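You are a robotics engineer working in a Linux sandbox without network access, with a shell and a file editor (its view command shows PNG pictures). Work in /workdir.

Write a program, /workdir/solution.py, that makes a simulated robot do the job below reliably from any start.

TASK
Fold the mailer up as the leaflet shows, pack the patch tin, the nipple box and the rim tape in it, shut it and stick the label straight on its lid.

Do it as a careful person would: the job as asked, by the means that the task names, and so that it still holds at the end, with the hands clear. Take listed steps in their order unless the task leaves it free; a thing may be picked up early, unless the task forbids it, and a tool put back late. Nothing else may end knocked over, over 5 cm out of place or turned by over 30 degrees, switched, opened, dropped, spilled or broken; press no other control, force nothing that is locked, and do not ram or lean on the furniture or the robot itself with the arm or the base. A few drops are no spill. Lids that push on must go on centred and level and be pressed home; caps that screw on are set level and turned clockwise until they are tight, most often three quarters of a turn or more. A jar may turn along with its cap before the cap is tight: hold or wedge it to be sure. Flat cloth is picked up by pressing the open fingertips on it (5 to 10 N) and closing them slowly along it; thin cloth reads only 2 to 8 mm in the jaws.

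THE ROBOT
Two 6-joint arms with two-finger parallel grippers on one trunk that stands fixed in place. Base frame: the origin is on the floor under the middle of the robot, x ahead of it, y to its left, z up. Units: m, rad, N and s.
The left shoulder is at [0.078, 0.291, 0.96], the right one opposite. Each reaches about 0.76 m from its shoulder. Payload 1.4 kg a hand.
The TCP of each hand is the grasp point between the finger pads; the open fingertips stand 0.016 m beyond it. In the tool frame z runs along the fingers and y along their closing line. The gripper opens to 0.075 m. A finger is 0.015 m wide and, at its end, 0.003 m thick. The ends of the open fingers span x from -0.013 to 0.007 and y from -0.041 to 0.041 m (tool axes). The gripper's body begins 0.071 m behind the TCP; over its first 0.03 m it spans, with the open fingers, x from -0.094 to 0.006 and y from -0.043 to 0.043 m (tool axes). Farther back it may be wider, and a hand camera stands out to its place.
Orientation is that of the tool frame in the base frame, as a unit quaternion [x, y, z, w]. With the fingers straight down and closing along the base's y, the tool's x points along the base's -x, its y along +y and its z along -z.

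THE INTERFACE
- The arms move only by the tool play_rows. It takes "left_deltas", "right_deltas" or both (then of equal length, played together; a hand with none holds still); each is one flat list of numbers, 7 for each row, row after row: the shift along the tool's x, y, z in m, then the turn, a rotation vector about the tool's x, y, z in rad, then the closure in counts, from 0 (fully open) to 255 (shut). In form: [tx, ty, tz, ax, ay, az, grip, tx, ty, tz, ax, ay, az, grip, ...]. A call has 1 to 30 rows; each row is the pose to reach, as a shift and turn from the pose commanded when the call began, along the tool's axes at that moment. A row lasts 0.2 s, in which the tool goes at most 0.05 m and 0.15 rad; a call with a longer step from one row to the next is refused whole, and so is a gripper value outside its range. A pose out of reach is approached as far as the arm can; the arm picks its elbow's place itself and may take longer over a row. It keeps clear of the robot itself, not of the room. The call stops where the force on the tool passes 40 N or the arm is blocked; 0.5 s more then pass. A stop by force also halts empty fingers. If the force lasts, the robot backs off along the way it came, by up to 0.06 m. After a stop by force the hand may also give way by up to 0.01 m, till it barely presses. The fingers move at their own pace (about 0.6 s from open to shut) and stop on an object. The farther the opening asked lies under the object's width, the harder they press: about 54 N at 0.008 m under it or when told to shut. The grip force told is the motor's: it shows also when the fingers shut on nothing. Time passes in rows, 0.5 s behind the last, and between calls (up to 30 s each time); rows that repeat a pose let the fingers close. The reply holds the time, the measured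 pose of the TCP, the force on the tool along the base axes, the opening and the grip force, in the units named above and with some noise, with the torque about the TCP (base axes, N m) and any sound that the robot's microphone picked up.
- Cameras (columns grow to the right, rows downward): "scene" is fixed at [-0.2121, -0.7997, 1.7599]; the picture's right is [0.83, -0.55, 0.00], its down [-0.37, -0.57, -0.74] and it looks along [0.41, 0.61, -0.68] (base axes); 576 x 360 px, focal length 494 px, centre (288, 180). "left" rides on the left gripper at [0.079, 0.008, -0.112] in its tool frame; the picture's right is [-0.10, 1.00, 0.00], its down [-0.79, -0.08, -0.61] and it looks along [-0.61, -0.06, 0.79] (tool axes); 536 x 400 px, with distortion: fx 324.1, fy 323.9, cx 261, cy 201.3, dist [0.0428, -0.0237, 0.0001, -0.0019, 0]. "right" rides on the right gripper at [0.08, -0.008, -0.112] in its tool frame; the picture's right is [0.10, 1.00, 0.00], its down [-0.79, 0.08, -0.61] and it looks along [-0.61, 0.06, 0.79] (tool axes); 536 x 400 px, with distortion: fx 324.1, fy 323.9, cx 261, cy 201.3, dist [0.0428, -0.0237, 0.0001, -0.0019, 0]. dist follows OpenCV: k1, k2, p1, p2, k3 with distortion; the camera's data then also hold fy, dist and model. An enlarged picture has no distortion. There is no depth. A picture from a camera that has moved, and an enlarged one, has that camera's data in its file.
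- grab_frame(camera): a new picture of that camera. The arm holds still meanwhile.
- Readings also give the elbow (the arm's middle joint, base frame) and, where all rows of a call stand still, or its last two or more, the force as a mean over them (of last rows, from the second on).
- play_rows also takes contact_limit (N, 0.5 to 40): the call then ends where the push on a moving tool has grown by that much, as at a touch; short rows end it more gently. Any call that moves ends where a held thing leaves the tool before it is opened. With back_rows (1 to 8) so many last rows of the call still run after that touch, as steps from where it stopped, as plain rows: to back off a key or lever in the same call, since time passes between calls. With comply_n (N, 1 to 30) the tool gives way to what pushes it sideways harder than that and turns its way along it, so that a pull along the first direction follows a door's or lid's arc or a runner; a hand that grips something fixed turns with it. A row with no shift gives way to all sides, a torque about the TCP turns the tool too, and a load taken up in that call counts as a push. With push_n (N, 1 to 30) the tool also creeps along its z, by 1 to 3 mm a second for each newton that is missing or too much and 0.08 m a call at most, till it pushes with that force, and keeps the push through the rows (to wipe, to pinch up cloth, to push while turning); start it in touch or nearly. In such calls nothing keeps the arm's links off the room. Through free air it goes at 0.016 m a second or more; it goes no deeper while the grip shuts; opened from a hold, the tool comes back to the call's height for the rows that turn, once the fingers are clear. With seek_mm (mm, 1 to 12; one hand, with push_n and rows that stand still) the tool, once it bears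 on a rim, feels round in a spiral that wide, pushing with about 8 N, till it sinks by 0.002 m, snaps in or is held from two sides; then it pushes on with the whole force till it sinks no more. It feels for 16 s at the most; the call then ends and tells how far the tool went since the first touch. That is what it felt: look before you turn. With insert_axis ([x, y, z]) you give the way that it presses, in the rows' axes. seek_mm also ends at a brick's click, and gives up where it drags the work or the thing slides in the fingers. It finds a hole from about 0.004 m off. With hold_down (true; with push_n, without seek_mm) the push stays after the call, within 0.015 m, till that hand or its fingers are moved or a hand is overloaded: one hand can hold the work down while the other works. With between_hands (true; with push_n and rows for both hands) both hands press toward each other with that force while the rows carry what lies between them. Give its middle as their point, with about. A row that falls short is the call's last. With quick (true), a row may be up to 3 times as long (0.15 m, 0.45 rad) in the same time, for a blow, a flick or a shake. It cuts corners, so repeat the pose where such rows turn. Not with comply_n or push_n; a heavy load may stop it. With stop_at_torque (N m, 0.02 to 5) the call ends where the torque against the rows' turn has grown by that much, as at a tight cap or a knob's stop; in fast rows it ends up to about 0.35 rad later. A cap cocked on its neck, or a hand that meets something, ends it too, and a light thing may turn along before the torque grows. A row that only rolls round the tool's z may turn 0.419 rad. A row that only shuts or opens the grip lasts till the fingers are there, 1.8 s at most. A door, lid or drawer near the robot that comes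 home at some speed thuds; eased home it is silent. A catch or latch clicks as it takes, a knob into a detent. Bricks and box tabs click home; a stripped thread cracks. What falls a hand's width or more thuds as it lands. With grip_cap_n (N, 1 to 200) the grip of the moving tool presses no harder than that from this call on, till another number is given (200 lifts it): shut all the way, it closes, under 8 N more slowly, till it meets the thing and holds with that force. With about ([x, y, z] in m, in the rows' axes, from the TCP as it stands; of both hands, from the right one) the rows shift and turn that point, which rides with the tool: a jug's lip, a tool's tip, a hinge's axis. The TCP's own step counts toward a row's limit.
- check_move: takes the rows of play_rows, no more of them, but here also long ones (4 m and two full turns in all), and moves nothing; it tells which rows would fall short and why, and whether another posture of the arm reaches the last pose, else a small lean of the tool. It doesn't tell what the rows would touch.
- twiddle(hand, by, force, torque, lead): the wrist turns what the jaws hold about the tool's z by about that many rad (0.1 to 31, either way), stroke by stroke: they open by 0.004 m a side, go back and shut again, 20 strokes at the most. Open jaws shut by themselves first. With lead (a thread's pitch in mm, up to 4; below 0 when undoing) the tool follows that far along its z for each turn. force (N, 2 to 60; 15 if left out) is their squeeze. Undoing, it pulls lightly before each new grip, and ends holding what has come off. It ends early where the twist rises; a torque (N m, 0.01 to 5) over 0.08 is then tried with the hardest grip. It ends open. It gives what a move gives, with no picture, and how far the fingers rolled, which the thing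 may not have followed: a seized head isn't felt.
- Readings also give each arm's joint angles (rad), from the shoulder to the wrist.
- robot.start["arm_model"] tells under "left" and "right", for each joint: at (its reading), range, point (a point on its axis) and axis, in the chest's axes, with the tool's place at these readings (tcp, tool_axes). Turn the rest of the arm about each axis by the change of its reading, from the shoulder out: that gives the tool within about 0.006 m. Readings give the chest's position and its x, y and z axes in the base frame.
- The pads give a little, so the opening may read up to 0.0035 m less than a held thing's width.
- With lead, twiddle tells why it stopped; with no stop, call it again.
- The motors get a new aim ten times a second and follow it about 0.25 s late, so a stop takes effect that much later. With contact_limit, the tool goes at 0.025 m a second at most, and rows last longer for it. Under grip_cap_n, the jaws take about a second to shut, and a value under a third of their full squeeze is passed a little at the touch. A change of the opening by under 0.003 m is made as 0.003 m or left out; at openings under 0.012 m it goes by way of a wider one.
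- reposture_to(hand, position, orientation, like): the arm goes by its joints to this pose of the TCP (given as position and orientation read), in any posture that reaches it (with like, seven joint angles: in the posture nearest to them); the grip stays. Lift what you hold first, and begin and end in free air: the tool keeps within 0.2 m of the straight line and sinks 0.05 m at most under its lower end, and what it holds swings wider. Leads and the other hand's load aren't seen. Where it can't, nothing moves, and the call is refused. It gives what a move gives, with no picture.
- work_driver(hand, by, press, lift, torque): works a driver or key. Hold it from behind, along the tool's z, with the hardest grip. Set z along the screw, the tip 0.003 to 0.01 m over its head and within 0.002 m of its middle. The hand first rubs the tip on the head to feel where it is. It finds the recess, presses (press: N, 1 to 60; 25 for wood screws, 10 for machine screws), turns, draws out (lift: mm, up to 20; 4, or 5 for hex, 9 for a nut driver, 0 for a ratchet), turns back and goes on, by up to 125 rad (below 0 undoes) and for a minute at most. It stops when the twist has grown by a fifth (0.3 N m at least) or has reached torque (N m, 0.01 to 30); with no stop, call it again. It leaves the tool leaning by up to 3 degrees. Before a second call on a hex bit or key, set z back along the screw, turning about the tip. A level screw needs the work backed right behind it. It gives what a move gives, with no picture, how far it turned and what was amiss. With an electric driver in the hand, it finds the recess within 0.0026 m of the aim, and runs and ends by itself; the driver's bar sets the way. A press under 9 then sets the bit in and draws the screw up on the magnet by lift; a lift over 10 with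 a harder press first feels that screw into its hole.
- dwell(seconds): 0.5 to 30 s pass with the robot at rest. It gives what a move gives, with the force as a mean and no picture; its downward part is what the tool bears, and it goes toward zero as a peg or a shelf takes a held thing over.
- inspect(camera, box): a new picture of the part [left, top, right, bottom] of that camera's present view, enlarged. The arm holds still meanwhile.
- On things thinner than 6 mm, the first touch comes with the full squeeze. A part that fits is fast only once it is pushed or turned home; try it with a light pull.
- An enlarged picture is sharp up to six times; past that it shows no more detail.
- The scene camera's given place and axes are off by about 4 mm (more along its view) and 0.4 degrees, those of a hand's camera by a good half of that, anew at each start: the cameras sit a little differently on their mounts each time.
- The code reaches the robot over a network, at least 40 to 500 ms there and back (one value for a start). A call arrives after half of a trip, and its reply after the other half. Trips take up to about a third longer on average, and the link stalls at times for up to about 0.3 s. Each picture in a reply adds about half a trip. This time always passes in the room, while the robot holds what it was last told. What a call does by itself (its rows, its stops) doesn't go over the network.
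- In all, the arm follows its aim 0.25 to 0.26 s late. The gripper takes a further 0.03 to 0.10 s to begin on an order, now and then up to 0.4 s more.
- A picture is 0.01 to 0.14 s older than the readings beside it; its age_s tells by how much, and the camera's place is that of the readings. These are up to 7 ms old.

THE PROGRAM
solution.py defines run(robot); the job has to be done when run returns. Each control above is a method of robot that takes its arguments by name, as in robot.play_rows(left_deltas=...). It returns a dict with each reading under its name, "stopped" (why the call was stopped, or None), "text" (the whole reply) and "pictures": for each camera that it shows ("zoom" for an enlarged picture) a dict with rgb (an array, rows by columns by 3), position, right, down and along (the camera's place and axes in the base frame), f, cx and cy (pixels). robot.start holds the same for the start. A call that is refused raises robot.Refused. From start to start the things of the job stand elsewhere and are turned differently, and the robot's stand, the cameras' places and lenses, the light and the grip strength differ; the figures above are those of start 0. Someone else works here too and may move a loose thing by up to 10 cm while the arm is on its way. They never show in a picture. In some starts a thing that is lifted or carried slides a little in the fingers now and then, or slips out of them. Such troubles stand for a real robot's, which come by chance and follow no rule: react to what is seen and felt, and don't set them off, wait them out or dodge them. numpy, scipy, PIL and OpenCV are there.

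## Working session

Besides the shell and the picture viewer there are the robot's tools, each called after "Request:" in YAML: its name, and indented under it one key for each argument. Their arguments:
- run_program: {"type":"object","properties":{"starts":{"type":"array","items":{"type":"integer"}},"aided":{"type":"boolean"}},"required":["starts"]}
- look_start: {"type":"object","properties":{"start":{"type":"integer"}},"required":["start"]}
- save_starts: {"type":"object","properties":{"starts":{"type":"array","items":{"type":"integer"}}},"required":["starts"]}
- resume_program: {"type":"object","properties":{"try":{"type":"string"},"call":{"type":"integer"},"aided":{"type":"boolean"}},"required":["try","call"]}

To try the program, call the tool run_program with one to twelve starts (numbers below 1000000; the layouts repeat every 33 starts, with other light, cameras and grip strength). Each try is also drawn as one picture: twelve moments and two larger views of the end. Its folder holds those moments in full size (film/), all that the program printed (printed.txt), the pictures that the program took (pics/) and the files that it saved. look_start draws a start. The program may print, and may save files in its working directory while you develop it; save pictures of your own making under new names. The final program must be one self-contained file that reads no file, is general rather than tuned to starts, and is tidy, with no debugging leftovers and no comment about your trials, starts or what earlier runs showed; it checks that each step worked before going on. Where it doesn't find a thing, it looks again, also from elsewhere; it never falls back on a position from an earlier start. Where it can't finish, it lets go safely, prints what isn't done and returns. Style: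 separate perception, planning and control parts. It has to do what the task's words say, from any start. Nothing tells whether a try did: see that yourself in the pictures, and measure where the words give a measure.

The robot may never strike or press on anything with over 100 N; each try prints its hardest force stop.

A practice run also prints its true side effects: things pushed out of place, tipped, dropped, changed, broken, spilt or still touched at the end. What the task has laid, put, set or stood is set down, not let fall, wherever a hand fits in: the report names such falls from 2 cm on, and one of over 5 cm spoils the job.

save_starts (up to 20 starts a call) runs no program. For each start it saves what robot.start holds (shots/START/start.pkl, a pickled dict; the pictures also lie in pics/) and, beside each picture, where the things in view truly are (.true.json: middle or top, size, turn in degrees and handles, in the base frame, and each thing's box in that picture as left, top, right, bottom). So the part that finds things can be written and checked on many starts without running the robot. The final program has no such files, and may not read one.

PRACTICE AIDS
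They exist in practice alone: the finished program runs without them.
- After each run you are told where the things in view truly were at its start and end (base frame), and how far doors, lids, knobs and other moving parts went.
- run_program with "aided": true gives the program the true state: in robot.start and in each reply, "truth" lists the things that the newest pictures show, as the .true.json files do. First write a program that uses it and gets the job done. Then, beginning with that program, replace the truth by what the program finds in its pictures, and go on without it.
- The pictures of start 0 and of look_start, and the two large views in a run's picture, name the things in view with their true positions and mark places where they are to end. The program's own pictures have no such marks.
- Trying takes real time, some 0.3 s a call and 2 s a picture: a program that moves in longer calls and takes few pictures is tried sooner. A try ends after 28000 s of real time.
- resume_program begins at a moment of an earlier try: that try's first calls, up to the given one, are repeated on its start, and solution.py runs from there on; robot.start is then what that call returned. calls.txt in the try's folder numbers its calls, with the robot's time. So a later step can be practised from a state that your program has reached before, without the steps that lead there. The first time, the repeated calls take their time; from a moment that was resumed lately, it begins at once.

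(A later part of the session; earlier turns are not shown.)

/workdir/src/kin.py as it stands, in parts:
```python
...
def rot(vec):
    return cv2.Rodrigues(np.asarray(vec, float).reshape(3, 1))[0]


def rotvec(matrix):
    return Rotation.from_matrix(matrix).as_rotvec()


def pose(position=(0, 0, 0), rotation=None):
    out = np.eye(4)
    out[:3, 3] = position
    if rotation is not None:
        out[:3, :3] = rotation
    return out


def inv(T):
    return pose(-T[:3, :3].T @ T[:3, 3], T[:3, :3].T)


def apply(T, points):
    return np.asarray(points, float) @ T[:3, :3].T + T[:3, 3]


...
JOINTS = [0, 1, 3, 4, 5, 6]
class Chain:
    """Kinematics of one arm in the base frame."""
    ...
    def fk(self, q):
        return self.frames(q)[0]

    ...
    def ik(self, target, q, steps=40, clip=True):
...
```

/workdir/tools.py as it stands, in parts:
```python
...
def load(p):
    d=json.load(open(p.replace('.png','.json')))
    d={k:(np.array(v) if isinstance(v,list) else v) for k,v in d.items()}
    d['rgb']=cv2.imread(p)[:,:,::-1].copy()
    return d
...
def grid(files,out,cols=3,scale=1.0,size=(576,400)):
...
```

Request:
run_program:
  starts: [3,7]
  aided: true

```text
start 3: the program ran to its end; ended at 137 s after 88 calls; force stops 0; side effects: none; picture: runs/005_start3/film.png
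truly, at the start (base frame, m): mailer middle [0.408, 0.012, 0.731], turned -91.0 degrees; patch tin middle [0.557, -0.332, 0.742], turned 161.0 degrees; mailer inside top [0.412, 0.012, 0.733], turned -91.0 degrees; nipple box middle [0.583, -0.265, 0.742], turned 152.0 degrees; rim tape middle [0.616, -0.198, 0.742], turned 157.0 degrees; label middle [0.422, 0.416, 0.805], turned -115.0 degrees; mailer left front ear middle [0.318, 0.123, 0.731], turned to -0.0 degrees (shut 90.0, open 0.0); mailer left outer wall middle [0.409, 0.137, 0.731], turned to -0.0 degrees (shut 90.0, open 0.0); mailer front wall middle [0.315, 0.013, 0.731], turned to 0.0 degrees (shut 90.0, open 0.0); mailer left wall top middle [0.41, 0.177, 0.731], turned to 0.0 degrees (shut 90.0, open 0.0); mailer left inner wall middle [0.41, 0.216, 0.731], turned to 0.0 degrees (shut 90.0, open 0.0); mailer left back ear middle [0.501, 0.121, 0.731], turned to 0.0 degrees (shut 90.0, open 0.0); mailer right front ear middle [0.315, -0.097, 0.731], turned to -0.0 degrees (shut 90.0, open 0.0); mailer back wall middle [0.501, 0.011, 0.731], turned to -0.0 degrees (shut 90.0, open 0.0); mailer right outer wall middle [0.406, -0.113, 0.731], turned to -0.0 degrees (shut 90.0, open 0.0); mailer left lid wing middle [0.593, 0.114, 0.731], turned to 0.0 degrees (shut 90.0, open 0.0)
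truly, at the end (base frame, m): mailer middle [0.408, 0.012, 0.731], turned -91.0 degrees; patch tin middle [0.557, -0.332, 0.742], turned 161.0 degrees; mailer inside top [0.412, 0.012, 0.733], turned -91.0 degrees; nipple box middle [0.583, -0.265, 0.742], turned 152.0 degrees; rim tape middle [0.616, -0.198, 0.742], turned 157.0 degrees; label middle [0.422, 0.416, 0.805], turned -115.0 degrees; blue nipple driver middle [0.462, 0.54, 0.796], turned -90.0 degrees; label feeder middle [0.455, 0.401, 0.767], turned -115.0 degrees; plug rack middle [0.335, 0.58, 0.741], turned -90.0 degrees; driver holder middle [0.46, 0.54, 0.753], turned -90.0 degrees; mailer left inner wall middle [0.41, 0.216, 0.731], turned to 0.0 degrees (shut 90.0, open 0.0); mailer right inner wall middle [0.405, -0.192, 0.731], turned to 0.0 degrees (shut 90.0, open 0.0); mailer left front ear middle [0.318, 0.123, 0.731], turned to -0.0 degrees (shut 90.0, open 0.0); mailer right wall top middle [0.406, -0.153, 0.731], turned to 0.0 degrees (shut 90.0, open 0.0); mailer left outer wall middle [0.409, 0.137, 0.731], turned to -0.0 degrees (shut 90.0, open 0.0); mailer right front ear middle [0.315, -0.097, 0.731], turned to -0.0 degrees (shut 90.0, open 0.0)
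truly, parts that move: mailer left front ear turns from 90 (shut) to 0 (open) degrees: -0 at the start, -0 to -0 on the way, -0 at the end; mailer left outer wall turns from 90 (shut) to 0 (open) degrees: -0 at the start, -0 to -0 on the way, -0 at the end; mailer front wall turns from 90 (shut) to 0 (open) degrees: 0 at the start, 0 to 0 on the way, 0 at the end; mailer left wall top turns from 90 (shut) to 0 (open) degrees: 0 at the start, 0 to 0 on the way, 0 at the end; mailer left inner wall turns from 90 (shut) to 0 (open) degrees: 0 at the start, 0 to 0 on the way, 0 at the end; mailer left back ear turns from 90 (shut) to 0 (open) degrees: 0 at the start, 0 to 0 on the way, 0 at the end; mailer right front ear turns from 90 (shut) to 0 (open) degrees: -0 at the start, -0 to -0 on the way, -0 at the end; mailer back wall turns from 90 (shut) to 0 (open) degrees: -0 at the start, -0 to -0 on the way, -0 at the end
time: 1.6
left_position: [0.2506, 0.4217, 1.0201]
left_orientation: [-0.001, 1.0, 0.002, -0.001]
left_wrist_force: [2.0, 0.5, 1.0]
left_wrist_torque: [0.08, 0.0, 0.02]
left_grip_width: 0.075
left_grasp_force: 0.2
left_joint angles: [-0.476, -0.021, 0.0, 1.686, 1.475, 1.574, -0.475]
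left_elbow: [0.07
time: 2.7
left_position: [0.2505, 0.4218, 1.0201]
left_orientation: [-0.001, 1.0, 0.002, -0.001]
left_wrist_force: [3.0, 1.0, 1.0]
left_wrist_torque: [0.06, 0.01, 0.02]
left_grip_width: 0.075
left_grasp_force: 0.1
left_joint angles: [-0.478, -0.021, 0.0, 1.686, 1.475, 1.574, -0.475]
left_elbow: [0.0

start 7: the program ran to its end; ended at 129 s after 88 calls; force stops 0; side effects: none; picture: runs/005_start7/film.png
truly, at the start (base frame, m): mailer middle [0.441, 0.087, 0.731], turned -74.0 degrees; patch tin middle [0.497, -0.241, 0.742], turned 110.0 degrees; mailer inside top [0.445, 0.088, 0.733], turned -74.0 degrees; nipple box middle [0.566, -0.22, 0.742], turned 101.0 degrees; rim tape middle [0.638, -0.203, 0.742], turned 106.0 degrees; label middle [0.454, 0.435, 0.805], turned -113.0 degrees; mailer left front ear middle [0.323, 0.168, 0.731], turned to -0.0 degrees (shut 90.0, open 0.0); mailer left outer wall middle [0.407, 0.208, 0.731], turned to -0.0 degrees (shut 90.0, open 0.0); mailer left wall top middle [0.396, 0.246, 0.731], turned to 0.0 degrees (shut 90.0, open 0.0); mailer left inner wall middle [0.385, 0.284, 0.731], turned to 0.0 degrees (shut 90.0, open 0.0); mailer front wall middle [0.352, 0.062, 0.731], turned to 0.0 degrees (shut 90.0, open 0.0); mailer left back ear middle [0.499, 0.218, 0.731], turned to 0.0 degrees (shut 90.0, open 0.0); mailer back wall middle [0.53, 0.112, 0.731], turned to -0.0 degrees (shut 90.0, open 0.0); mailer right front ear middle [0.382, -0.044, 0.731], turned to -0.0 degrees (shut 90.0, open 0.0); mailer right outer wall middle [0.475, -0.033, 0.731], turned to -0.0 degrees (shut 90.0, open 0.0); mailer left lid wing middle [0.59, 0.237, 0.731], turned to 0.0 degrees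 (shut 90.0, open 0.0)
truly, at the end (base frame, m): mailer middle [0.441, 0.087, 0.731], turned -74.0 degrees; patch tin middle [0.497, -0.241, 0.742], turned 110.0 degrees; mailer inside top [0.445, 0.088, 0.733], turned -74.0 degrees; nipple box middle [0.566, -0.22, 0.742], turned 101.0 degrees; rim tape middle [0.638, -0.203, 0.742], turned 106.0 degrees; label middle [0.454, 0.435, 0.805], turned -113.0 degrees; blue nipple driver middle [0.462, 0.59, 0.796], turned -90.0 degrees; mailer left inner wall middle [0.385, 0.284, 0.731], turned to 0.0 degrees (shut 90.0, open 0.0); label feeder middle [0.488, 0.421, 0.767], turned -113.0 degrees; mailer left wall top middle [0.396, 0.246, 0.731], turned to 0.0 degrees (shut 90.0, open 0.0); mailer left front ear middle [0.323, 0.168, 0.731], turned to -0.0 degrees (shut 90.0, open 0.0); mailer left outer wall middle [0.407, 0.208, 0.731], turned to -0.0 degrees (shut 90.0, open 0.0); driver holder middle [0.46, 0.59, 0.753], turned -90.0 degrees; mailer left back ear middle [0.499, 0.218, 0.731], turned to 0.0 degrees (shut 90.0, open 0.0)
truly, parts that move: mailer left front ear turns from 90 (shut) to 0 (open) degrees: -0 at the start, -0 to -0 on the way, -0 at the end; mailer left outer wall turns from 90 (shut) to 0 (open) degrees: -0 at the start, -0 to -0 on the way, -0 at the end; mailer left wall top turns from 90 (shut) to 0 (open) degrees: 0 at the start, 0 to 0 on the way, 0 at the end; mailer left inner wall turns from 90 (shut) to 0 (open) degrees: 0 at the start, 0 to 0 on the way, 0 at the end; mailer front wall turns from 90 (shut) to 0 (open) degrees: 0 at the start, 0 to 0 on the way, 0 at the end; mailer left back ear turns from 90 (shut) to 0 (open) degrees: 0 at the start, 0 to 0 on the way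, 0 at the end; mailer back wall turns from 90 (shut) to 0 (open) degrees: -0 at the start, -0 to -0 on the way, -0 at the end; mailer right front ear turns from 90 (shut) to 0 (open) degrees: -0 at the start, -0 to -0 on the way, -0 at the end
time: 1.3
left_position: [0.2498, 0.4213, 1.0203]
left_orientation: [-0.001, 1.0, 0.004, -0.001]
left_wrist_force: [2.4, 0.6, 1.2]
left_wrist_torque: [0.02, 0.01, 0.06]
left_grip_width: 0.075
left_grasp_force: 0.1
left_joint angles: [-0.473, -0.026, 0.0, 1.691, 1.473, 1.578, -0.471]
left_elbow: [0.0
time: 2.4
left_position: [0.2501, 0.4209, 1.0202]
left_orientation: [-0.001, 1.0, 0.004, 0.0]
left_wrist_force: [1.1, 0.8, 1.8]
left_wrist_torque: [0.04, -0.04, 0.03]
left_grip_width: 0.075
left_grasp_force: 0.1
left_joint angles: [-0.473, -0.026, 0.0, 1.691, 1.473, 1.578, -0.471]
left_elbow: [0.071
```

```bash
cd /workdir; ls runs/005_start3 | head; cat > an1.py <<'EOF'
import pickle,sys
exec(open('src/kin.py').read())
np.set_printoptions(precision=1,suppress=True,linewidth=200)
for run in sys.argv[1:]:
    D=pickle.load(open(run+'/cal.pkl','rb')); s=D['start']
    chest=pose(s["chest position"],np.array(s["chest axes"]).T)
    ch={h:Chain(s["arm_model"][h],chest) for h in ("left","right")}
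    prev={}
    for e in D['log']:
        h=e['h']; r=e.get('r2',e['r'])
        q=np.array(r[h+'_joint angles'])[JOINTS]; q1=np.array(e['r'][h+'_joint angles'])[JOINTS]
        Tr=pose(r[h+'_position'],Rotation.from_quat(r[h+'_orientation']).as_matrix())
        F=ch[h].fk(q); qc,_=ch[h].ik(e['cmd'],q)
        print(h[0],'fk',(F[:3,3]-Tr[:3,3])*1e3,'cmd-read mm',(e['cmd'][:3,3]-Tr[:3,3])*1e3,'dq mrad',(qc-q)*1e3,'move',np.sign(qc-prev.get(h,qc)).astype(int),'creep',np.abs(q-q1).max()*1e3//1, 'F',np.array(r[h+'_wrist_force']))
        prev[h]=qc
EOF
python3 an1.py runs/005_start3; python3 -c "
from tools import *
fs=sorted(glob.glob('runs/005_start3/pics/0*[tt].png'))
grid(fs[2:8]+fs[16:22],'v/a.png',cols=4,size=(430,320))"
```

```text
cal.pkl
calls.txt
film
film.png
pics
printed.txt
solution.py
l fk [ 0.1 -0.   0.1] cmd-read mm [-0.6 -1.7 -0.1] dq mrad [ 2.7 -4.   4.7  0.8 -3.2  1.4] move [0 0 0 0 0 0] creep 0.0 F [2.  0.5 1. ]
r fk [ 0.4 -0.  -0.4] cmd-read mm [-0.4  0.5  0. ] dq mrad [ 1.3 -1.8  0.6  2.6  1.8  3.7] move [0 0 0 0 0 0] creep 0.0 F [ 2.6 -1.8  2. ]
l fk [-0.2  0.1 -0.3] cmd-read mm [-1.   0.2  0.2] dq mrad [ 0.3 -5.7  7.  -3.6 -1.  -3.6] move [ 1  1  1 -1 -1 -1] creep 2.0 F [-0.8  0.7  0.1]
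l fk [-0.3  0.2 -0.1] cmd-read mm [-1.3 -0.4  0.2] dq mrad [ 1.3  2.5 -2.7  6.  -2.2  1.9] move [-1  1 -1  1 -1  1] creep 0.0 F [-2.1  1.5 -0.1]
l fk [ 0.5  0.2 -0.1] cmd-read mm [-0.2 -0.1  0.1] dq mrad [ 0.7 -4.5  6.7 -6.8 -2.5  0.6] move [ 1 -1  1 -1 -1  1] creep 5.0 F [ 2.5 -0.4 -1.8]
l fk [-0.2  0.3 -0.3] cmd-read mm [ 0.7 -0.1  0.8] dq mrad [-1.1 -5.7  3.3 -5.9 -1.5 -4.2] move [ 1 -1  1 -1  1 -1] creep 3.0 F [ 0.   1.  -1.1]
l fk [0.2 0.2 0.4] cmd-read mm [ 0.6  1.7 -0.7] dq mrad [-2.3  3.   2.3 -2.3  4.6  2.1] move [ 1  1 -1  1  1  1] creep 4.0 F [-1.3  1.4 -0.8]
l fk [ 0.5  0.5 -0.2] cmd-read mm [-0.2  0.6 -1.1] dq mrad [-1.3 -1.1  5.1 -4.1 -4.8 -4.2] move [-1 -1  1 -1 -1 -1] creep 2.0 F [ 2.  -0.7 -0.4]
l fk [ 0.1  0.4 -0.2] cmd-read mm [-0.2  0.9  1.1] dq mrad [ 2.  -7.3  4.3 -1.9  5.1  0.1] move [ 1 -1  1  1  1  1] creep 0.0 F [ 0.4 -0.4 -0.7]
l fk [-0.4  0.2 -0.1] cmd-read mm [-0.7 -2.6 -0.8] dq mrad [ 6.3  5.5 -5.6  2.1 -2.5  1.1] move [-1  1  1 -1 -1 -1] creep 0.0 F [-0.3  0.2  0.5]
l fk [ 0.1  0.5 -0. ] cmd-read mm [-0.4 -0.   0.6] dq mrad [ 2.8  1.  -3.7  5.2  3.   6.9] move [ 1  1 -1  1  1  1] creep 0.0 F [-1.3  2.1  0.1]
l fk [ 0.4 -0.3  0.5] cmd-read mm [0.5 0.2 1.6] dq mrad [-2.7 -4.6 -0.3  4.1 -2.1 -1.1] move [-1 -1  1 -1 -1  1] creep 2.0 F [ 1.1 -1.3  0. ]
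l fk [ 0.1  0.4 -0.3] cmd-read mm [-0.   0.3  1.2] dq mrad [-2.3 -2.  -1.9  4.8 -5.5 -3.1] move [-1  1 -1  1 -1  1] creep 0.0 F [-2.5  1.1 -0.2]
l fk [ 0.4  0.5 -0.3] cmd-read mm [ 1.8  1.2 -0.9] dq mrad [ -2.3   6.5 -10.2   7.6   2.8  -5.6] move [ 1  1 -1  1 -1  1] creep 0.0 F [-3.8  3.   0. ]
l fk [ 0.  -0.   0.1] cmd-read mm [-0.5  0.9  0.2] dq mrad [-1.5 -5.8  7.3 -4.2 -0.4 -2.5] move [-1 -1  1 -1  1 -1] creep 1.0 F [ 2.5 -1.4 -1.4]
l fk [-0.   0.  -0.1] cmd-read mm [ 0.7 -1.7  0.4] dq mrad [ 2.1  1.3 -4.  -0.1 -6.  -3.5] move [-1 -1 -1  1 -1 -1] creep 2.0 F [-1.4  0.5 -0.4]
r fk [ 0.1 -0.1 -0.1] cmd-read mm [0.1 0.3 0.9] dq mrad [ 1.6 -3.1  0.9 -0.1  2.  -0.3] move [ 1  1  1 -1  1 -1] creep 2.0 F [-1.5 -1.1  0.6]
r fk [-0.2  0.1 -0.1] cmd-read mm [ 1.8 -0.3 -0. ] dq mrad [-4.6  2.4 -2.8 -4.1 -4.5 -7. ] move [-1 -1  1 -1 -1 -1] creep 2.0 F [ 2.3  0.8 -0.2]
r fk [ 0.2  0.3 -0.1] cmd-read mm [ 0.1  1.  -0.1] dq mrad [ 2.8  3.  -3.4  2.   2.4  8.8] move [ 1  1 -1  1  1  1] creep 2.0 F [-2.  -1.9 -1.2]
r fk [ 0.3 -0.2 -0.4] cmd-read mm [ 0.2  0.8 -0.8] dq mrad [ 2.7  2.9 -2.5 -1.   0.8  0.6] move [ 1 -1  1 -1 -1  1] creep 7.0 F [-1.  -1.2  0.4]
r fk [0.3 0.3 0.3] cmd-read mm [-0.3 -0.7  1.3] dq mrad [ 0.2 -7.8  9.3 -3.8  2.4 -3.1] move [-1  1 -1  1  1 -1] creep 2.0 F [ 2.6  3.2 -0.4]
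r fk [ 0.2  0.4 -0. ] cmd-read mm [-0.9  0.9  0.3] dq mrad [ 2.4 -3.1  4.2 -0.1  0.5 -0.3] move [-1  1 -1  1 -1 -1] creep 2.0 F [1.1 0.5 0.6]
r fk [ 0.2  0.5 -0.1] cmd-read mm [ 1.1 -0.4 -0.8] dq mrad [-2.2  3.9 -1.1 -0.1  4.5  2.6] move [ 1 -1  1 -1  1  1] creep 1.0 F [ 0.5 -0.4  1.1]
r fk [0.3 0.3 0.3] cmd-read mm [ 0.4  0.4 -0.2] dq mrad [-2.9  2.3 -1.1 -0.4 -5.1  1.6] move [-1  1 -1 -1 -1 -1] creep 0.0 F [ 1.6  1.3 -0.1]
r fk [ 0.2  0.3 -0.2] cmd-read mm [1.1 0.2 0.2] dq mrad [-1.7  1.7 -4.4  2.3  0.6 -2.4] move [ 1 -1 -1  1  1 -1] creep 2.0 F [ 1.3 -0.5 -0.5]
r fk [-0.2 -0.3 -0.2] cmd-read mm [0.3 0.7 0. ] dq mrad [  3.1  -2.3   5.2 -11.5   5.9  -4.6] move [ 1 -1  1 -1  1 -1] creep 2.0 F [ 0.5  0.6 -0.8]
r fk [ 0.5 -0.2 -0.2] cmd-read mm [-0.9  0.2  0. ] dq mrad [ 2.5  0.6 -0.8  3.8 -2.2  4.1] move [-1  1 -1  1 -1  1] creep 1.0 F [-1.1 -0.7  0. ]
r fk [ 0.7 -0.1  0.1] cmd-read mm [ 0.  -0.1  0.7] dq mrad [-1.1 -4.1  3.1 -0.4 -4.8 -3.2] move [-1 -1  1 -1 -1 -1] creep 2.0 F [ 2.1  0.9 -0.6]
r fk [0.6 0.5 0.4] cmd-read mm [0.6 0.2 0. ] dq mrad [-0.1  1.8  0.   0.6  0.3 -1.8] move [ 1  1  1 -1  1 -1] creep 2.0 F [ 0.3 -1.2  1.7]
r fk [-0.  -0.5 -0.9] cmd-read mm [-0.3 -1.  -1.1] dq mrad [-1.8 -4.1  6.8 -4.3 -3.3 -2.2] move [-1  1 -1  1 -1 -1] creep 7.0 F [-2.8 -2.3  0.4]
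```

View /workdir/v/a.png

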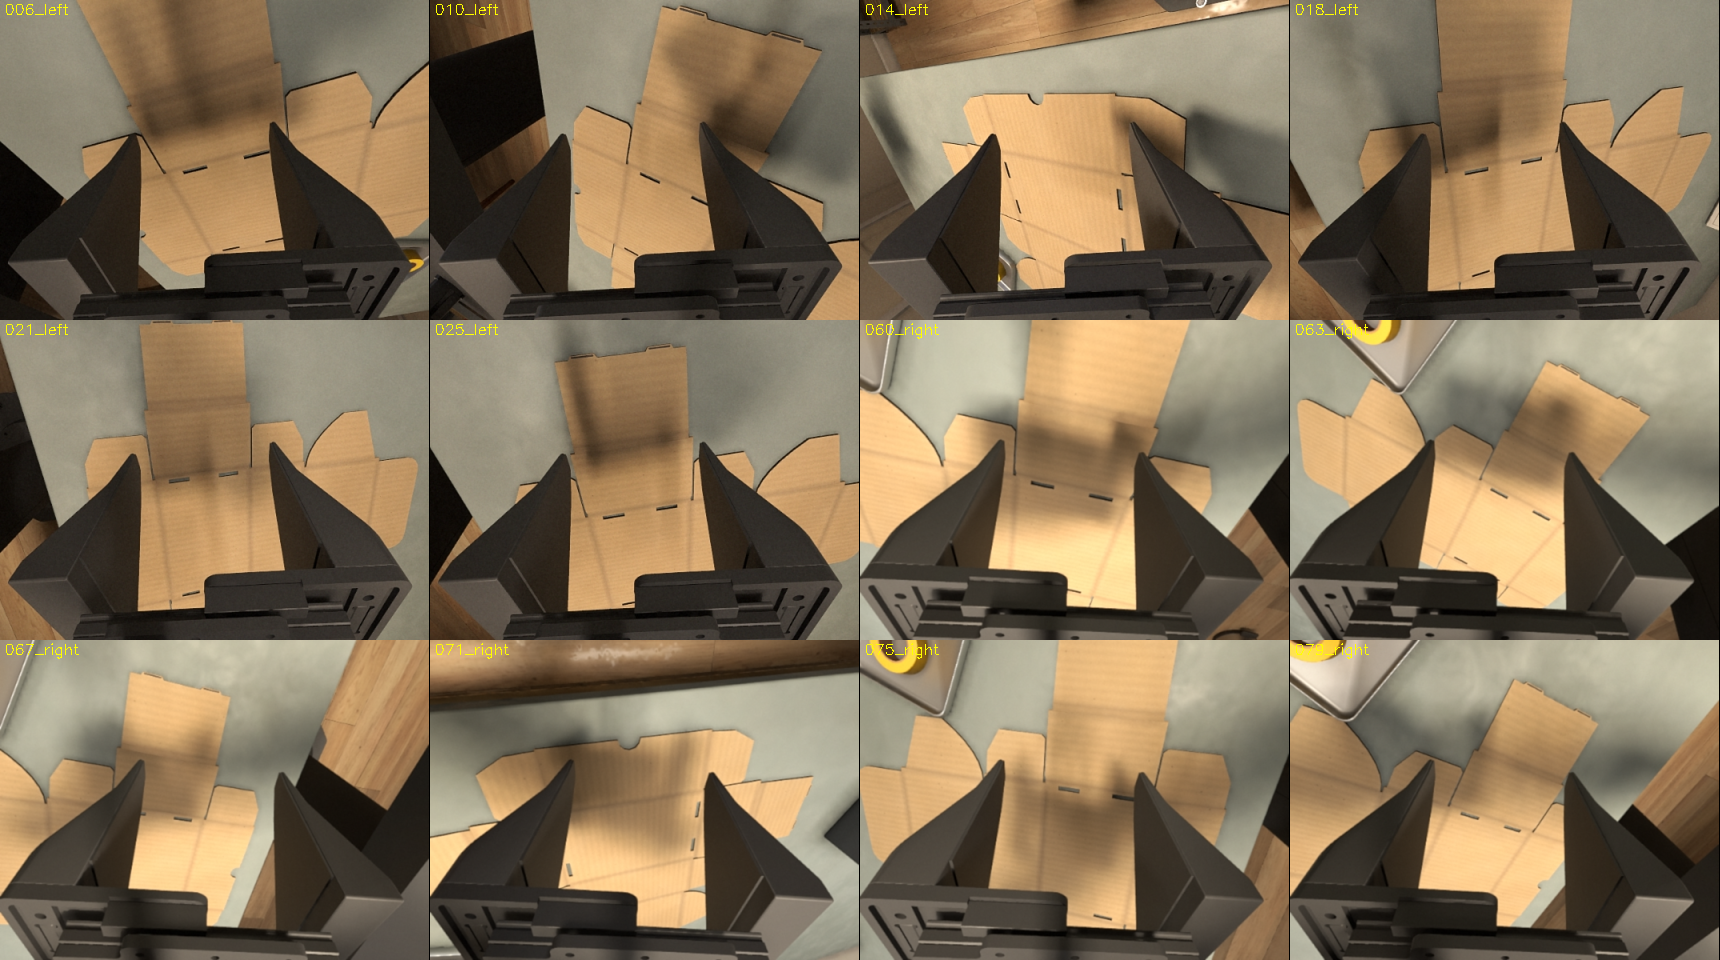

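```bash
cd /workdir; cat > outl.py <<'EOF'
import numpy as np, cv2
from scipy.optimize import least_squares
im=cv2.imread('v/rect.png').astype(float)
c=cv2.GaussianBlur(im[...,2]-im[...,0],(0,0),1.0)
m=(c>38).astype(np.uint8)
n,lab=cv2.connectedComponents(m); m=(lab==lab[900,784]).astype(np.uint8)
cs,_=cv2.findContours(m,cv2.RETR_LIST,cv2.CHAIN_APPROX_NONE)
a=np.radians(0.52)
def mm(p):
    p=np.array(p,float); x=(p[...,0]-784)/3; y=(995-p[...,1])/3
    return np.stack([x*np.cos(a)-y*np.sin(a),x*np.sin(a)+y*np.cos(a)],-1)
for k in cs:
    if len(k)<100: continue
    p=mm(cv2.approxPolyDP(k,1.8,True)[:,0])
    print(' '.join('(%.1f,%.1f)'%tuple(q) for q in p))
EOF
python3 outl.py
```

```text
(79.5,-17.6) (82.5,-17.6) (83.5,-18.6) (83.0,-41.6) (79.7,-41.6) (78.7,-40.6) (78.5,-18.6)
(-82.8,-17.1) (-78.8,-17.0) (-78.2,-18.0) (-78.3,-40.7) (-79.3,-41.7) (-83.0,-41.8) (-84.0,-40.4) (-83.8,-18.1)
(79.0,41.4) (83.0,41.1) (83.2,18.4) (82.2,17.4) (78.5,18.4) (78.3,40.7)
(-83.1,41.9) (-78.7,41.6) (-78.5,18.6) (-80.2,17.3) (-83.5,17.6) (-84.2,19.6) (-84.0,40.9)
(-59.1,304.1) (-66.1,299.7) (-71.6,291.4) (-73.2,283.0) (-72.9,240.3) (-73.8,239.0) (-78.2,238.3) (-79.1,232.0) (-139.9,210.4) (-140.9,208.7) (-140.6,178.4) (-130.2,164.5) (-119.1,152.6) (-108.3,143.4) (-94.9,136.1) (-87.5,133.5) (-78.2,132.0) (-78.8,129.6) (-84.5,129.6) (-87.2,126.9) (-112.8,125.3) (-136.7,111.4) (-136.3,63.8) (-132.6,60.5) (-85.9,59.9) (-85.5,57.2) (-86.8,56.2) (-89.2,56.2) (-93.5,57.8) (-160.2,57.9) (-162.5,53.2) (-181.2,53.4) (-237.1,51.2) (-237.8,50.2) (-237.7,40.5) (-226.3,26.6) (-227.5,16.6) (-207.9,-7.2) (-237.7,-34.2) (-238.0,-37.2) (-239.0,-38.2) (-236.6,-41.1) (-236.6,-49.5) (-163.2,-52.8) (-160.5,-53.8) (-160.5,-57.1) (-92.8,-57.2) (-87.8,-55.8) (-84.8,-57.8) (-85.5,-60.1) (-131.8,-59.9) (-135.8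,-64.2) (-135.7,-110.9) (-110.5,-125.0) (-85.9,-126.8) (-84.5,-129.1) (-10.8,-128.8) (-8.9,-123.4) (-4.9,-119.4) (1.4,-118.0) (5.7,-119.3) (9.4,-122.9) (11.2,-128.2) (12.2,-128.9) (84.8,-128.9) (85.8,-126.9) (111.8,-125.0) (136.3,-110.8) (136.3,-63.8) (132.2,-59.8) (85.2,-59.9) (84.5,-58.9) (87.9,-56.5) (94.5,-57.8) (159.9,-57.9) (160.2,-54.9) (163.2,-53.9) (235.8,-50.9) (236.8,-48.2) (236.4,-41.2) (239.4,-38.5) (239.2,-20.8) (236.5,-18.5) (236.2,18.1) (238.8,20.2) (239.1,21.5) (237.5,21.5) (237.3,37.2) (238.3,38.2) (236.0,40.5) (235.6,49.8) (222.2,50.7) (190.5,51.1) (188.9,48.0) (188.9,50.0) (186.9,49.0) (185.2,49.3) (184.5,50.7) (182.2,50.0) (178.5,52.0) (160.2,52.8) (159.5,56.8) (157.2,57.4) (92.1,57.5) (87.8,56.1) (84.8,56.4) (84.1,58.4) (85.5,59.4) (131.8,59.5) (135.8,64.2) (135.3,110.6) (110.9,125.0) (84.9,126.4) (82.5,129.1) (76.5,129.0) (75.8,130.4) (77.1,132.0) (86.5,133.1) (93.4,135.5) (106.7,142.6) (116.0,150.7) (128.2,163.8) (138.4,178.3) (138.1,208.9) (103.0,222.3) (78.2,230.4) (75.9,232.0) (75.5,238.0) (71.5,238.3) (70.5,239.3) (70.8,283.3) (69.4,290.6) (64.6,298.3) (56.9,303.5) (49.2,305.1) (-52.4,305.5)
```

```bash
cd /workdir; cat > src/v0.py <<'EOF'

HALF = [(0, -118.2), (5.3, -119.5), (9.3, -123.4), (11, -129.2), (84.8, -129.2), (84.8, -127), (111, -125.2), (136, -111),
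        (136, -64), (132, -60), (84.8, -60), (84.8, -56.4), (88.2, -56.4), (93, -57.7), (160, -57.7), (160, -53.5),
        (237, -50.5), (237, -41), (239.5, -38.5), (239.5, -21), (237, -18.5), (237, 18.5), (239.5, 21), (239.5, 38.5),
        (237, 41), (237, 50.5), (160, 53.5), (160, 57.7), (93, 57.7), (88.2, 56.4), (84.8, 56.4), (84.8, 60), (132, 60),
        (136, 64), (136, 111), (111, 125.2), (84.8, 127), (84.8, 129.2), (76.6, 129.2), (76.6, 131.8), (87, 133.3),
        (94.2, 135.8), (107.5, 143), (117.5, 151.6), (129.2, 164.2), (139.5, 178.3), (139.5, 209.5), (76.6, 231.5),
        (76.6, 238), (71.9, 238), (71.9, 283), (70.5, 291), (65.4, 299), (58, 303.8), (50, 305.3)]
OUTLINE = np.array(HALF + [(-u, v) for u, v in HALF[:0:-1]]) / 1000


class View:
    def __init__(self, d):
        self.rgb = np.asarray(d["rgb"])
        u, _, vt = np.linalg.svd(np.stack([d["right"], d["down"], d["along"]], 1))
        self.T = pose(d["position"], u @ vt)
        self.f = np.array([d["f"], d.get("fy", d["f"])])
        self.c = np.array([d["cx"], d["cy"]]) - 0.5
        self.dist = np.array(d["dist"], float) if "dist" in d else None

    def project(self, P, T=None):
        T = self.T if T is None else T
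        Q = (np.asarray(P, float) - T[:3, 3]) @ T[:3, :3]
        z = np.maximum(Q[..., 2], 1e-3)
        x, y = Q[..., 0] / z, Q[..., 1] / z
        if self.dist is not None:
            k1, k2, p1, p2, k3 = self.dist
            r2 = np.minimum(x * x + y * y, 1.6)
            s = 1 + r2 * (k1 + r2 * (k2 + r2 * k3))
            x, y = x * s + 2 * p1 * x * y + p2 * (r2 + 2 * x * x), y * s + p1 * (r2 + 2 * y * y) + 2 * p2 * x * y
        return np.stack([x, y], -1) * self.f + self.c


def sample(img, px):
    px = px.astype(np.float32)
    return cv2.remap(img, px[..., 0], px[..., 1], cv2.INTER_LINEAR, borderMode=cv2.BORDER_REPLICATE)


def edge_samples(poly, step=0.005):
    P, N = [], []
    for a, b in zip(poly, np.roll(poly, -1, 0)):
        L = np.linalg.norm(b - a)
        if L < 0.007:
            continue
        n = max(1, int(L / step))
        for s in (np.arange(n) + 0.5) / n:
            p = a + (b - a) * s
            if 0.054 < abs(p[1]) < 0.062 and abs(p[0]) < 0.138 or 0.124 < p[1] < 0.135 and abs(p[0]) < 0.1 or abs(p[0]) > 0.2375:
                continue
            P.append([*p, 0]); N.append([(b - a)[1] / L, -(b - a)[0] / L, 0])
    return np.array(P), np.array(N)


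def twist(x):
    return pose(x[:3], rot(x[3:]))


def fit_camera(view, M, T0):
    P, N = edge_samples(OUTLINE)
    P, N = apply(M, P), N @ M[:3, :3].T
    im = view.rgb.astype(np.float32)
    feat = cv2.GaussianBlur(im[..., 0] - im[..., 2], (0, 0), 0.7)
    dark = cv2.morphologyEx((cv2.GaussianBlur(im.max(2), (0, 0), 1) < 85).astype(np.uint8), cv2.MORPH_OPEN, np.ones((5, 5)))
    dark = cv2.dilate(dark, np.ones((7, 7))).astype(np.float32)
    T = T0
    H, W = feat.shape
    for reach in (30, 24, 16, 10, 6, 4, 3, 3):
        p = view.project(P, T)
        t = view.project(P + 0.001 * np.cross(M[:3, 2], N), T) - p
        n = np.stack([t[:, 1], -t[:, 0]], 1); n /= np.linalg.norm(n, axis=1)[:, None] + 1e-9
        n *= np.sign(np.sum(n * (view.project(P + 0.001 * N, T) - p), 1))[:, None]
        s = np.arange(-reach - 2, reach + 2.1, 0.5)
        line = p[:, None] + s[None, :, None] * n[:, None]
        prof = sample(feat, line)
        g = (prof[:, :-4] - prof[:, 4:]); bad = sample(dark, line)[:, 2:-2] > 0
        g[bad] = 0
        k = np.clip(np.argmax(g * np.exp(-0.5 * (s[2:-2] / reach / 1.2) ** 2), 1), 1, g.shape[1] - 2); i = np.arange(len(P))
        a, b, c = g[i, k - 1], g[i, k], g[i, k + 1]
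        off = s[2:-2][k] + 0.5 * np.clip(0.5 * (a - c) / (a - 2 * b + c - 1e-6), -1, 1)
        ok = (b > 10) & (a > 0) & (c > 0) & (p[:, 0] > 3) & (p[:, 0] < W - 4) & (p[:, 1] > 3) & (p[:, 1] < H - 4) & (sample(dark, p[:, None])[:, 0] == 0)
        hit = p + off[:, None] * n
        def res(x):
            return np.r_[np.sum((view.project(P[ok], T @ twist(x)) - hit[ok]) * n[ok], 1), x[:3] * (300 if reach > 8 else 10)]
        from scipy.optimize import least_squares
        sol = least_squares(res, np.zeros(6), loss="cauchy", f_scale=max(0.4, reach / 6), x_scale=0.01)
        T = T @ twist(sol.x)
    r = sol.fun[:-3]
    return T, np.sum(np.abs(r) < 0.7), np.median(np.abs(r)), hit[ok], sol.jac
EOF
cat > an2.py <<'EOF'
import pickle,sys
exec(open('src/kin.py').read()); exec(open('src/v0.py').read())
from tools import grid
np.set_printoptions(precision=1,suppress=True,linewidth=200)
for run in sys.argv[1:]:
    D=pickle.load(open(run+'/cal.pkl','rb')); s=D['start']
    m=[t for t in s["truth"] if t["name"]=="mailer"][0]
    M=pose([m['centre'][0],m['centre'][1],0.733],rot([0,0,np.radians(m['yaw'])]))
    ims=[]; out=[]
    for e in D['log']:
        if e['kind']!='go': continue
        h=e['h']; r=e['r2']; v=View(e['pic'])
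        best=None
        for ax in (-0.05,0,0.05):
          for ay in (-0.05,0,0.05):
            f=fit_camera(v,M,v.T@twist(np.array([0,0,0,ax,ay,0])))
            if best is None or f[1]>best[1]: best=f
        T,n,med,hit,J=best
        Tr=pose(r[h+'_position'],Rotation.from_quat(r[h+'_orientation']).as_matrix())
        Tt=T@inv(v.T)@Tr; E=inv(Tr)@Tt
        q=np.array(r[h+'_joint angles'])[JOINTS]
        print(h[0],n,'%.2f'%med,'dp base',(Tt[:3,3]-Tr[:3,3])*1e3,'drot tool deg',np.degrees(rotvec(E[:3,:3])),'drot base',np.degrees(rotvec(Tt[:3,:3]@Tr[:3,:3].T)),np.round(q,1))
        im=v.rgb[:,:,::-1].copy(); 
        cv2.polylines(im,[np.int32(v.project(apply(M,np.c_[OUTLINE,0*OUTLINE[:,0]]),T)*16)],True,(0,255,0),1,cv2.LINE_AA,4)
        ims.append(im); out.append(dict(h=h,q=q,Tr=Tr,Tt=Tt,Tc=T,Tc0=v.T,n=n,J=J,cmd=e['cmd'],F=r[h+'_wrist_force']))
    pickle.dump(out,open(run+'/fit.pkl','wb'))
grid(ims[:6]+ims[14:20],'v/a.png',cols=4,size=(400,300))
EOF
time python3 an2.py runs/005_start3 runs/005_start7
```

```text
l 98 0.16 dp base [ 6.5 -1.6 -0.4] drot tool deg [0.2 3.8 3.1] drot base [ 3.9 -0.9 -2.9] [ 0.4  0.5  1.9  0.6  1.4 -1.3]
l 119 0.17 dp base [ 7.2 -2.4 -3.7] drot tool deg [-1.3  4.4  3.2] drot base [ 2.7 -0.5 -4.8] [ 0.3  0.9  1.3  1.4  1.3 -1. ]
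l 113 0.15 dp base [  0.1   2.4 -11.6] drot tool deg [-4.3  0.7  2.3] drot base [ 3.8 -1.5 -2.7] [0.3 0.5 2.1 0.6 0.9 0.2]
l 123 0.17 dp base [8.9 1.8 2.9] drot tool deg [-1.6  3.1  3.4] drot base [ 4.2 -1.1 -2.2] [ 0.6  0.3  2.2  0.4  1.8 -0.8]
l 148 0.14 dp base [11.  -0.6  4. ] drot tool deg [-2.4  3.   3.4] drot base [ 3.8 -1.2 -3.1] [ 0.7  0.5  1.7  1.   1.9 -0.8]
l 98 0.15 dp base [ 7.  -2.6  0.8] drot tool deg [-0.8  3.8  3.4] drot base [ 4.2 -0.6 -2.8] [ 0.4  0.4  2.   0.7  1.6 -1.1]
l 151 0.17 dp base [10.6 -1.8  4.8] drot tool deg [-2.1  2.9  3.8] drot base [ 4.1 -1.3 -3. ] [ 0.7  0.1  2.   1.   2.  -0.9]
l 82 0.21 dp base [ 7.  -1.8  0.3] drot tool deg [0.3 3.8 3.4] drot base [ 4.2 -1.  -2.8] [ 0.5  0.4  2.1  0.5  1.5 -1.3]
l 112 0.16 dp base [10.   6.1 -0.2] drot tool deg [-3.7  1.5  3.3] drot base [ 3.8 -1.6 -3.2] [ 0.7  0.4  1.9  0.8  1.6 -0.1]
l 80 0.20 dp base [ 9.5  8.2 -3.2] drot tool deg [-4.   0.9  3.3] drot base [ 4.2 -1.9 -2.7] [0.7 0.1 2.3 0.5 1.5 0.2]
l 61 0.19 dp base [ 5.8  6.7 -6.5] drot tool deg [-4.7 -0.3  3.2] drot base [ 3.3 -1.8 -4.3] [0.6 0.5 1.8 1.  1.3 0.3]
l 106 0.23 dp base [  1.    8.6 -10.5] drot tool deg [-2.9 -3.5  2.9] drot base [ 3.4 -2.5 -3.3] [0.7 0.8 1.3 1.1 1.3 1.2]
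l 108 0.16 dp base [ 5.3  7.8 -5. ] drot tool deg [-4.1 -0.7  3.6] drot base [ 4.  -1.7 -3.3] [0.6 0.3 2.1 0.6 1.5 0.5]
l 96 0.16 dp base [ 8.1  4.5 -4.6] drot tool deg [-3.6  2.2  3.2] drot base [ 3.6 -1.1 -3.8] [ 0.4  0.2  2.   1.1  1.4 -0.3]
r 77 0.16 dp base [ 3.5 -4.2 -5.3] drot tool deg [-2.6  0.4 -2. ] drot base [-0.8  2.6  1.9] [ 0.6  0.5  1.8  0.7  1.7 -1. ]
r 135 0.17 dp base [ 1.5  0.5 -7.5] drot tool deg [-2.8  0.  -2. ] drot base [-1.3  2.6  1.8] [ 0.4  0.3  2.   0.6  1.6 -1.4]
r 124 0.12 dp base [ 3.3 -1.6 -4.5] drot tool deg [-2.3  0.2 -1.9] drot base [-0.3  2.6  1.6] [ 0.5  0.5  1.6  1.2  1.7 -1.2]
r 108 0.26 dp base [  5.4 -11.5  -8.9] drot tool deg [ 2.7  1.3 -1.2] drot base [-2.4  1.2  1.7] [0.8 0.4 2.  0.6 1.4 1. ]
r 127 0.18 dp base [ 5.6 -5.2 -4.6] drot tool deg [-2.3  1.5 -3. ] drot base [-1.9  3.1  1.8] [ 0.7  0.6  1.5  1.   2.  -0.7]
r 96 0.10 dp base [ 1.2 -1.3 -4.9] drot tool deg [-2.2 -0.7 -1.8] drot base [0.1 2.5 1.5] [ 0.4  0.7  1.2  1.2  1.7 -1.5]
r 97 0.14 dp base [  9.  -10.7  -2. ] drot tool deg [-0.2  2.7 -3.1] drot base [-2.9  2.4  1.7] [1.  0.5 2.  0.7 2.  0.1]
r 52 0.10 dp base [ 7.1 -9.9 -2.9] drot tool deg [ 0.2  3.2 -2.1] drot base [-2.5  2.2  1.9] [0.8 0.5 1.9 0.6 1.6 0.1]
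r 64 0.14 dp base [ 9.2 -8.4 -2.2] drot tool deg [-1.1  2.1 -2.4] drot base [-1.4  2.7  1.3] [ 0.8  0.4  1.6  1.3  1.9 -0.1]
r 147 0.15 dp base [10.  -5.6 -5.7] drot tool deg [-1.8  2.  -3.7] drot base [-3.7  2.4  1.2] [ 1.   0.4  2.   0.7  2.2 -0.7]
r 115 0.17 dp base [ 8.4 -7.5 -1.5] drot tool deg [-0.6  2.3 -2.5] drot base [-1.6  2.6  1.6] [ 0.9  0.6  1.4  1.3  1.8 -0.1]
r 85 0.17 dp base [ 6.3 -6.9 -3.1] drot tool deg [-1.1  2.1 -1.7] drot base [-0.7  2.1  1.9] [ 0.6  0.4  1.8  0.9  1.5 -0.2]
r 135 0.14 dp base [12.6 -6.5 -5. ] drot tool deg [-0.9  2.4 -3.7] drot base [-4.   1.9  1. ] [ 1.1  0.4  2.   0.8  2.3 -0.4]
r 85 0.11 dp base [ 5.  -4.3 -3.8] drot tool deg [-2.2  0.9 -2.1] drot base [-1.1  2.5  1.6] [ 0.7  0.8  1.2  1.3  1.7 -1. ]
l 116 0.17 dp base [ 5.8  3.7 -4.8] drot tool deg [2.1 2.  0. ] drot base [0.6 2.6 1. ] [ 0.6  0.3  2.1  0.7  2.  -0.5]
l 61 0.07 dp base [8.4 9.5 1.1] drot tool deg [ 0.1  3.3 -0.9] drot base [0.7 3.1 1.2] [0.7 0.3 1.9 1.1 1.6 0.5]
l 112 0.20 dp base [ 6.5  3.8 -2.3] drot tool deg [ 1.   2.3 -1.2] drot base [0.5 2.5 1.1] [ 0.5  0.4  1.8  1.   1.5 -0.1]
l 68 0.30 dp base [ 5.8  0.9 -3.1] drot tool deg [-0.6  1.2 -2.5] drot base [0.3 2.7 0.8] [0.2 0.3 2.1 0.8 0.8 0.7]
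l 105 0.14 dp base [10.  12.  -3.7] drot tool deg [-1.3  3.1 -0.2] drot base [2.1 2.2 1.5] [1.  0.8 1.4 1.2 1.9 0.7]
l 84 0.15 dp base [ 4.4  0.7 -3.4] drot tool deg [ 1.3  2.5 -1.3] drot base [-0.   2.9  1. ] [ 0.3 -0.   2.3  0.7  1.5 -0.3]
l 123 0.13 dp base [10.4  6.3 -5.4] drot tool deg [1.2 2.6 0.5] drot base [1.7 1.9 1.4] [ 0.9  0.3  2.   0.9  2.2 -0.2]
l 95 0.14 dp base [ 5.1 13.5 -8.1] drot tool deg [-2.7  2.  -0.7] drot base [1.6 3.  0.7] [0.7 0.5 2.  0.4 1.6 1.1]
l 85 0.24 dp base [ 6.1  9.5 -7. ] drot tool deg [-2.   2.4 -1.2] drot base [1.6 2.8 1. ] [0.7 0.2 2.2 0.6 1.5 0.8]
l 84 0.14 dp base [ 5.3  6.5 -3.5] drot tool deg [ 0.1  3.  -1.3] drot base [1.  3.  0.9] [0.4 0.5 2.  0.5 1.4 0.1]
l 83 0.10 dp base [9.4 8.2 0.6] drot tool deg [ 0.5  3.  -1.3] drot base [0.7 3.  1.3] [0.6 0.5 1.6 1.3 1.4 0.3]
l 74 0.17 dp base [ 3.3 -0.1 -8.4] drot tool deg [ 3.1 -0.5 -0.4] drot base [0.2 3.1 0.6] [ 0.4  0.4  1.9  0.6  1.7 -1.4]
l 84 0.14 dp base [ 8.3  8.8 -3.8] drot tool deg [ 1.   3.  -0.2] drot base [1.1 2.7 1.2] [ 0.7  0.3  2.2  0.6  2.  -0. ]
l 134 0.12 dp base [  5.4  -3.  -11.8] drot tool deg [2.6 0.  0.7] drot base [0.8 2.5 0.1] [ 0.5  0.   2.5  0.1  1.9 -1.5]
r 112 0.18 dp base [  2.1 -13.4  -8.7] drot tool deg [ 1.7  2.  -2.6] drot base [-0.6  1.6  3.2] [0.8 0.7 1.3 1.  1.3 1.3]
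r 68 0.16 dp base [  8.  -12.2  -5.2] drot tool deg [-0.4  2.7 -2.8] drot base [-1.3  2.2  2.9] [0.9 0.7 1.6 0.8 1.6 0.3]
r 88 0.20 dp base [ 7.3 -7.  -2.9] drot tool deg [-1.7  1.5 -2.4] drot base [0.2 1.6 2.8] [ 0.6  0.7  1.6  0.8  1.3 -0.2]
r 104 0.25 dp base [ 7.6 -6.6 -5.7] drot tool deg [-1.   1.9 -2.9] drot base [-0.2  2.1  2.8] [0.9 0.6 1.4 1.3 1.5 0.1]
r 174 0.17 dp base [ 9.6 -5.5 -7.8] drot tool deg [-2.1  1.5 -3.9] drot base [-2.8  2.9  2.5] [ 1.1  0.4  1.7  1.1  2.  -0.4]
r 59 0.10 dp base [  4.  -10.2  -6.4] drot tool deg [ 0.2  0.9 -2.5] drot base [0.1 0.7 2.5] [0.8 0.8 1.2 1.3 1.4 0.6]
r 85 0.11 dp base [ 9.  -4.2 -0.5] drot tool deg [-1.6  0.5 -1.9] drot base [1.5 0.8 1.8] [ 0.5  0.9  1.2  1.2  1.  -0.4]
r 66 0.16 dp base [ 7.6 -6.9 -5.3] drot tool deg [-2.2  1.5 -3.5] drot base [-1.   2.4  3.5] [ 0.8  0.5  1.9  0.5  1.7 -0.3]
r 77 0.20 dp base [ 9.8 -6.3 -5.6] drot tool deg [-2.1  1.  -4.4] drot base [-2.6  3.4  2.5] [ 1.   0.3  2.   0.8  2.2 -0.4]
r 129 0.18 dp base [  5.6 -13.5  -8.2] drot tool deg [ 0.7  2.6 -3. ] drot base [-1.5  1.5  3.4] [0.9 0.6 1.6 0.6 1.5 0.7]
r 107 0.18 dp base [ 10.  -10.2  -4.1] drot tool deg [-2.2  1.9 -3.7] drot base [-1.9  3.4  2.6] [ 1.   0.7  1.4  1.   1.9 -0.2]
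r 58 0.09 dp base [  5.2 -13.5  -1.5] drot tool deg [ 1.6  2.8 -2. ] drot base [-0.4  2.3  3. ] [0.8 0.6 1.5 1.  1.2 1. ]
r 143 0.12 dp base [ 7.5 -0.4 -3.2] drot tool deg [-1.9 -0.5 -2.4] drot base [1.5 1.3 2.4] [ 0.4  0.9  1.   1.4  1.3 -1. ]
r 72 0.10 dp base [  3.6 -15.3  -4.2] drot tool deg [ 3.3  1.9 -2.4] drot base [-2.   2.6  3.1] [1.  0.9 1.  1.1 1.4 1.4]
real	0m25.021s
user	0m24.874s
sys	0m0.299s
```

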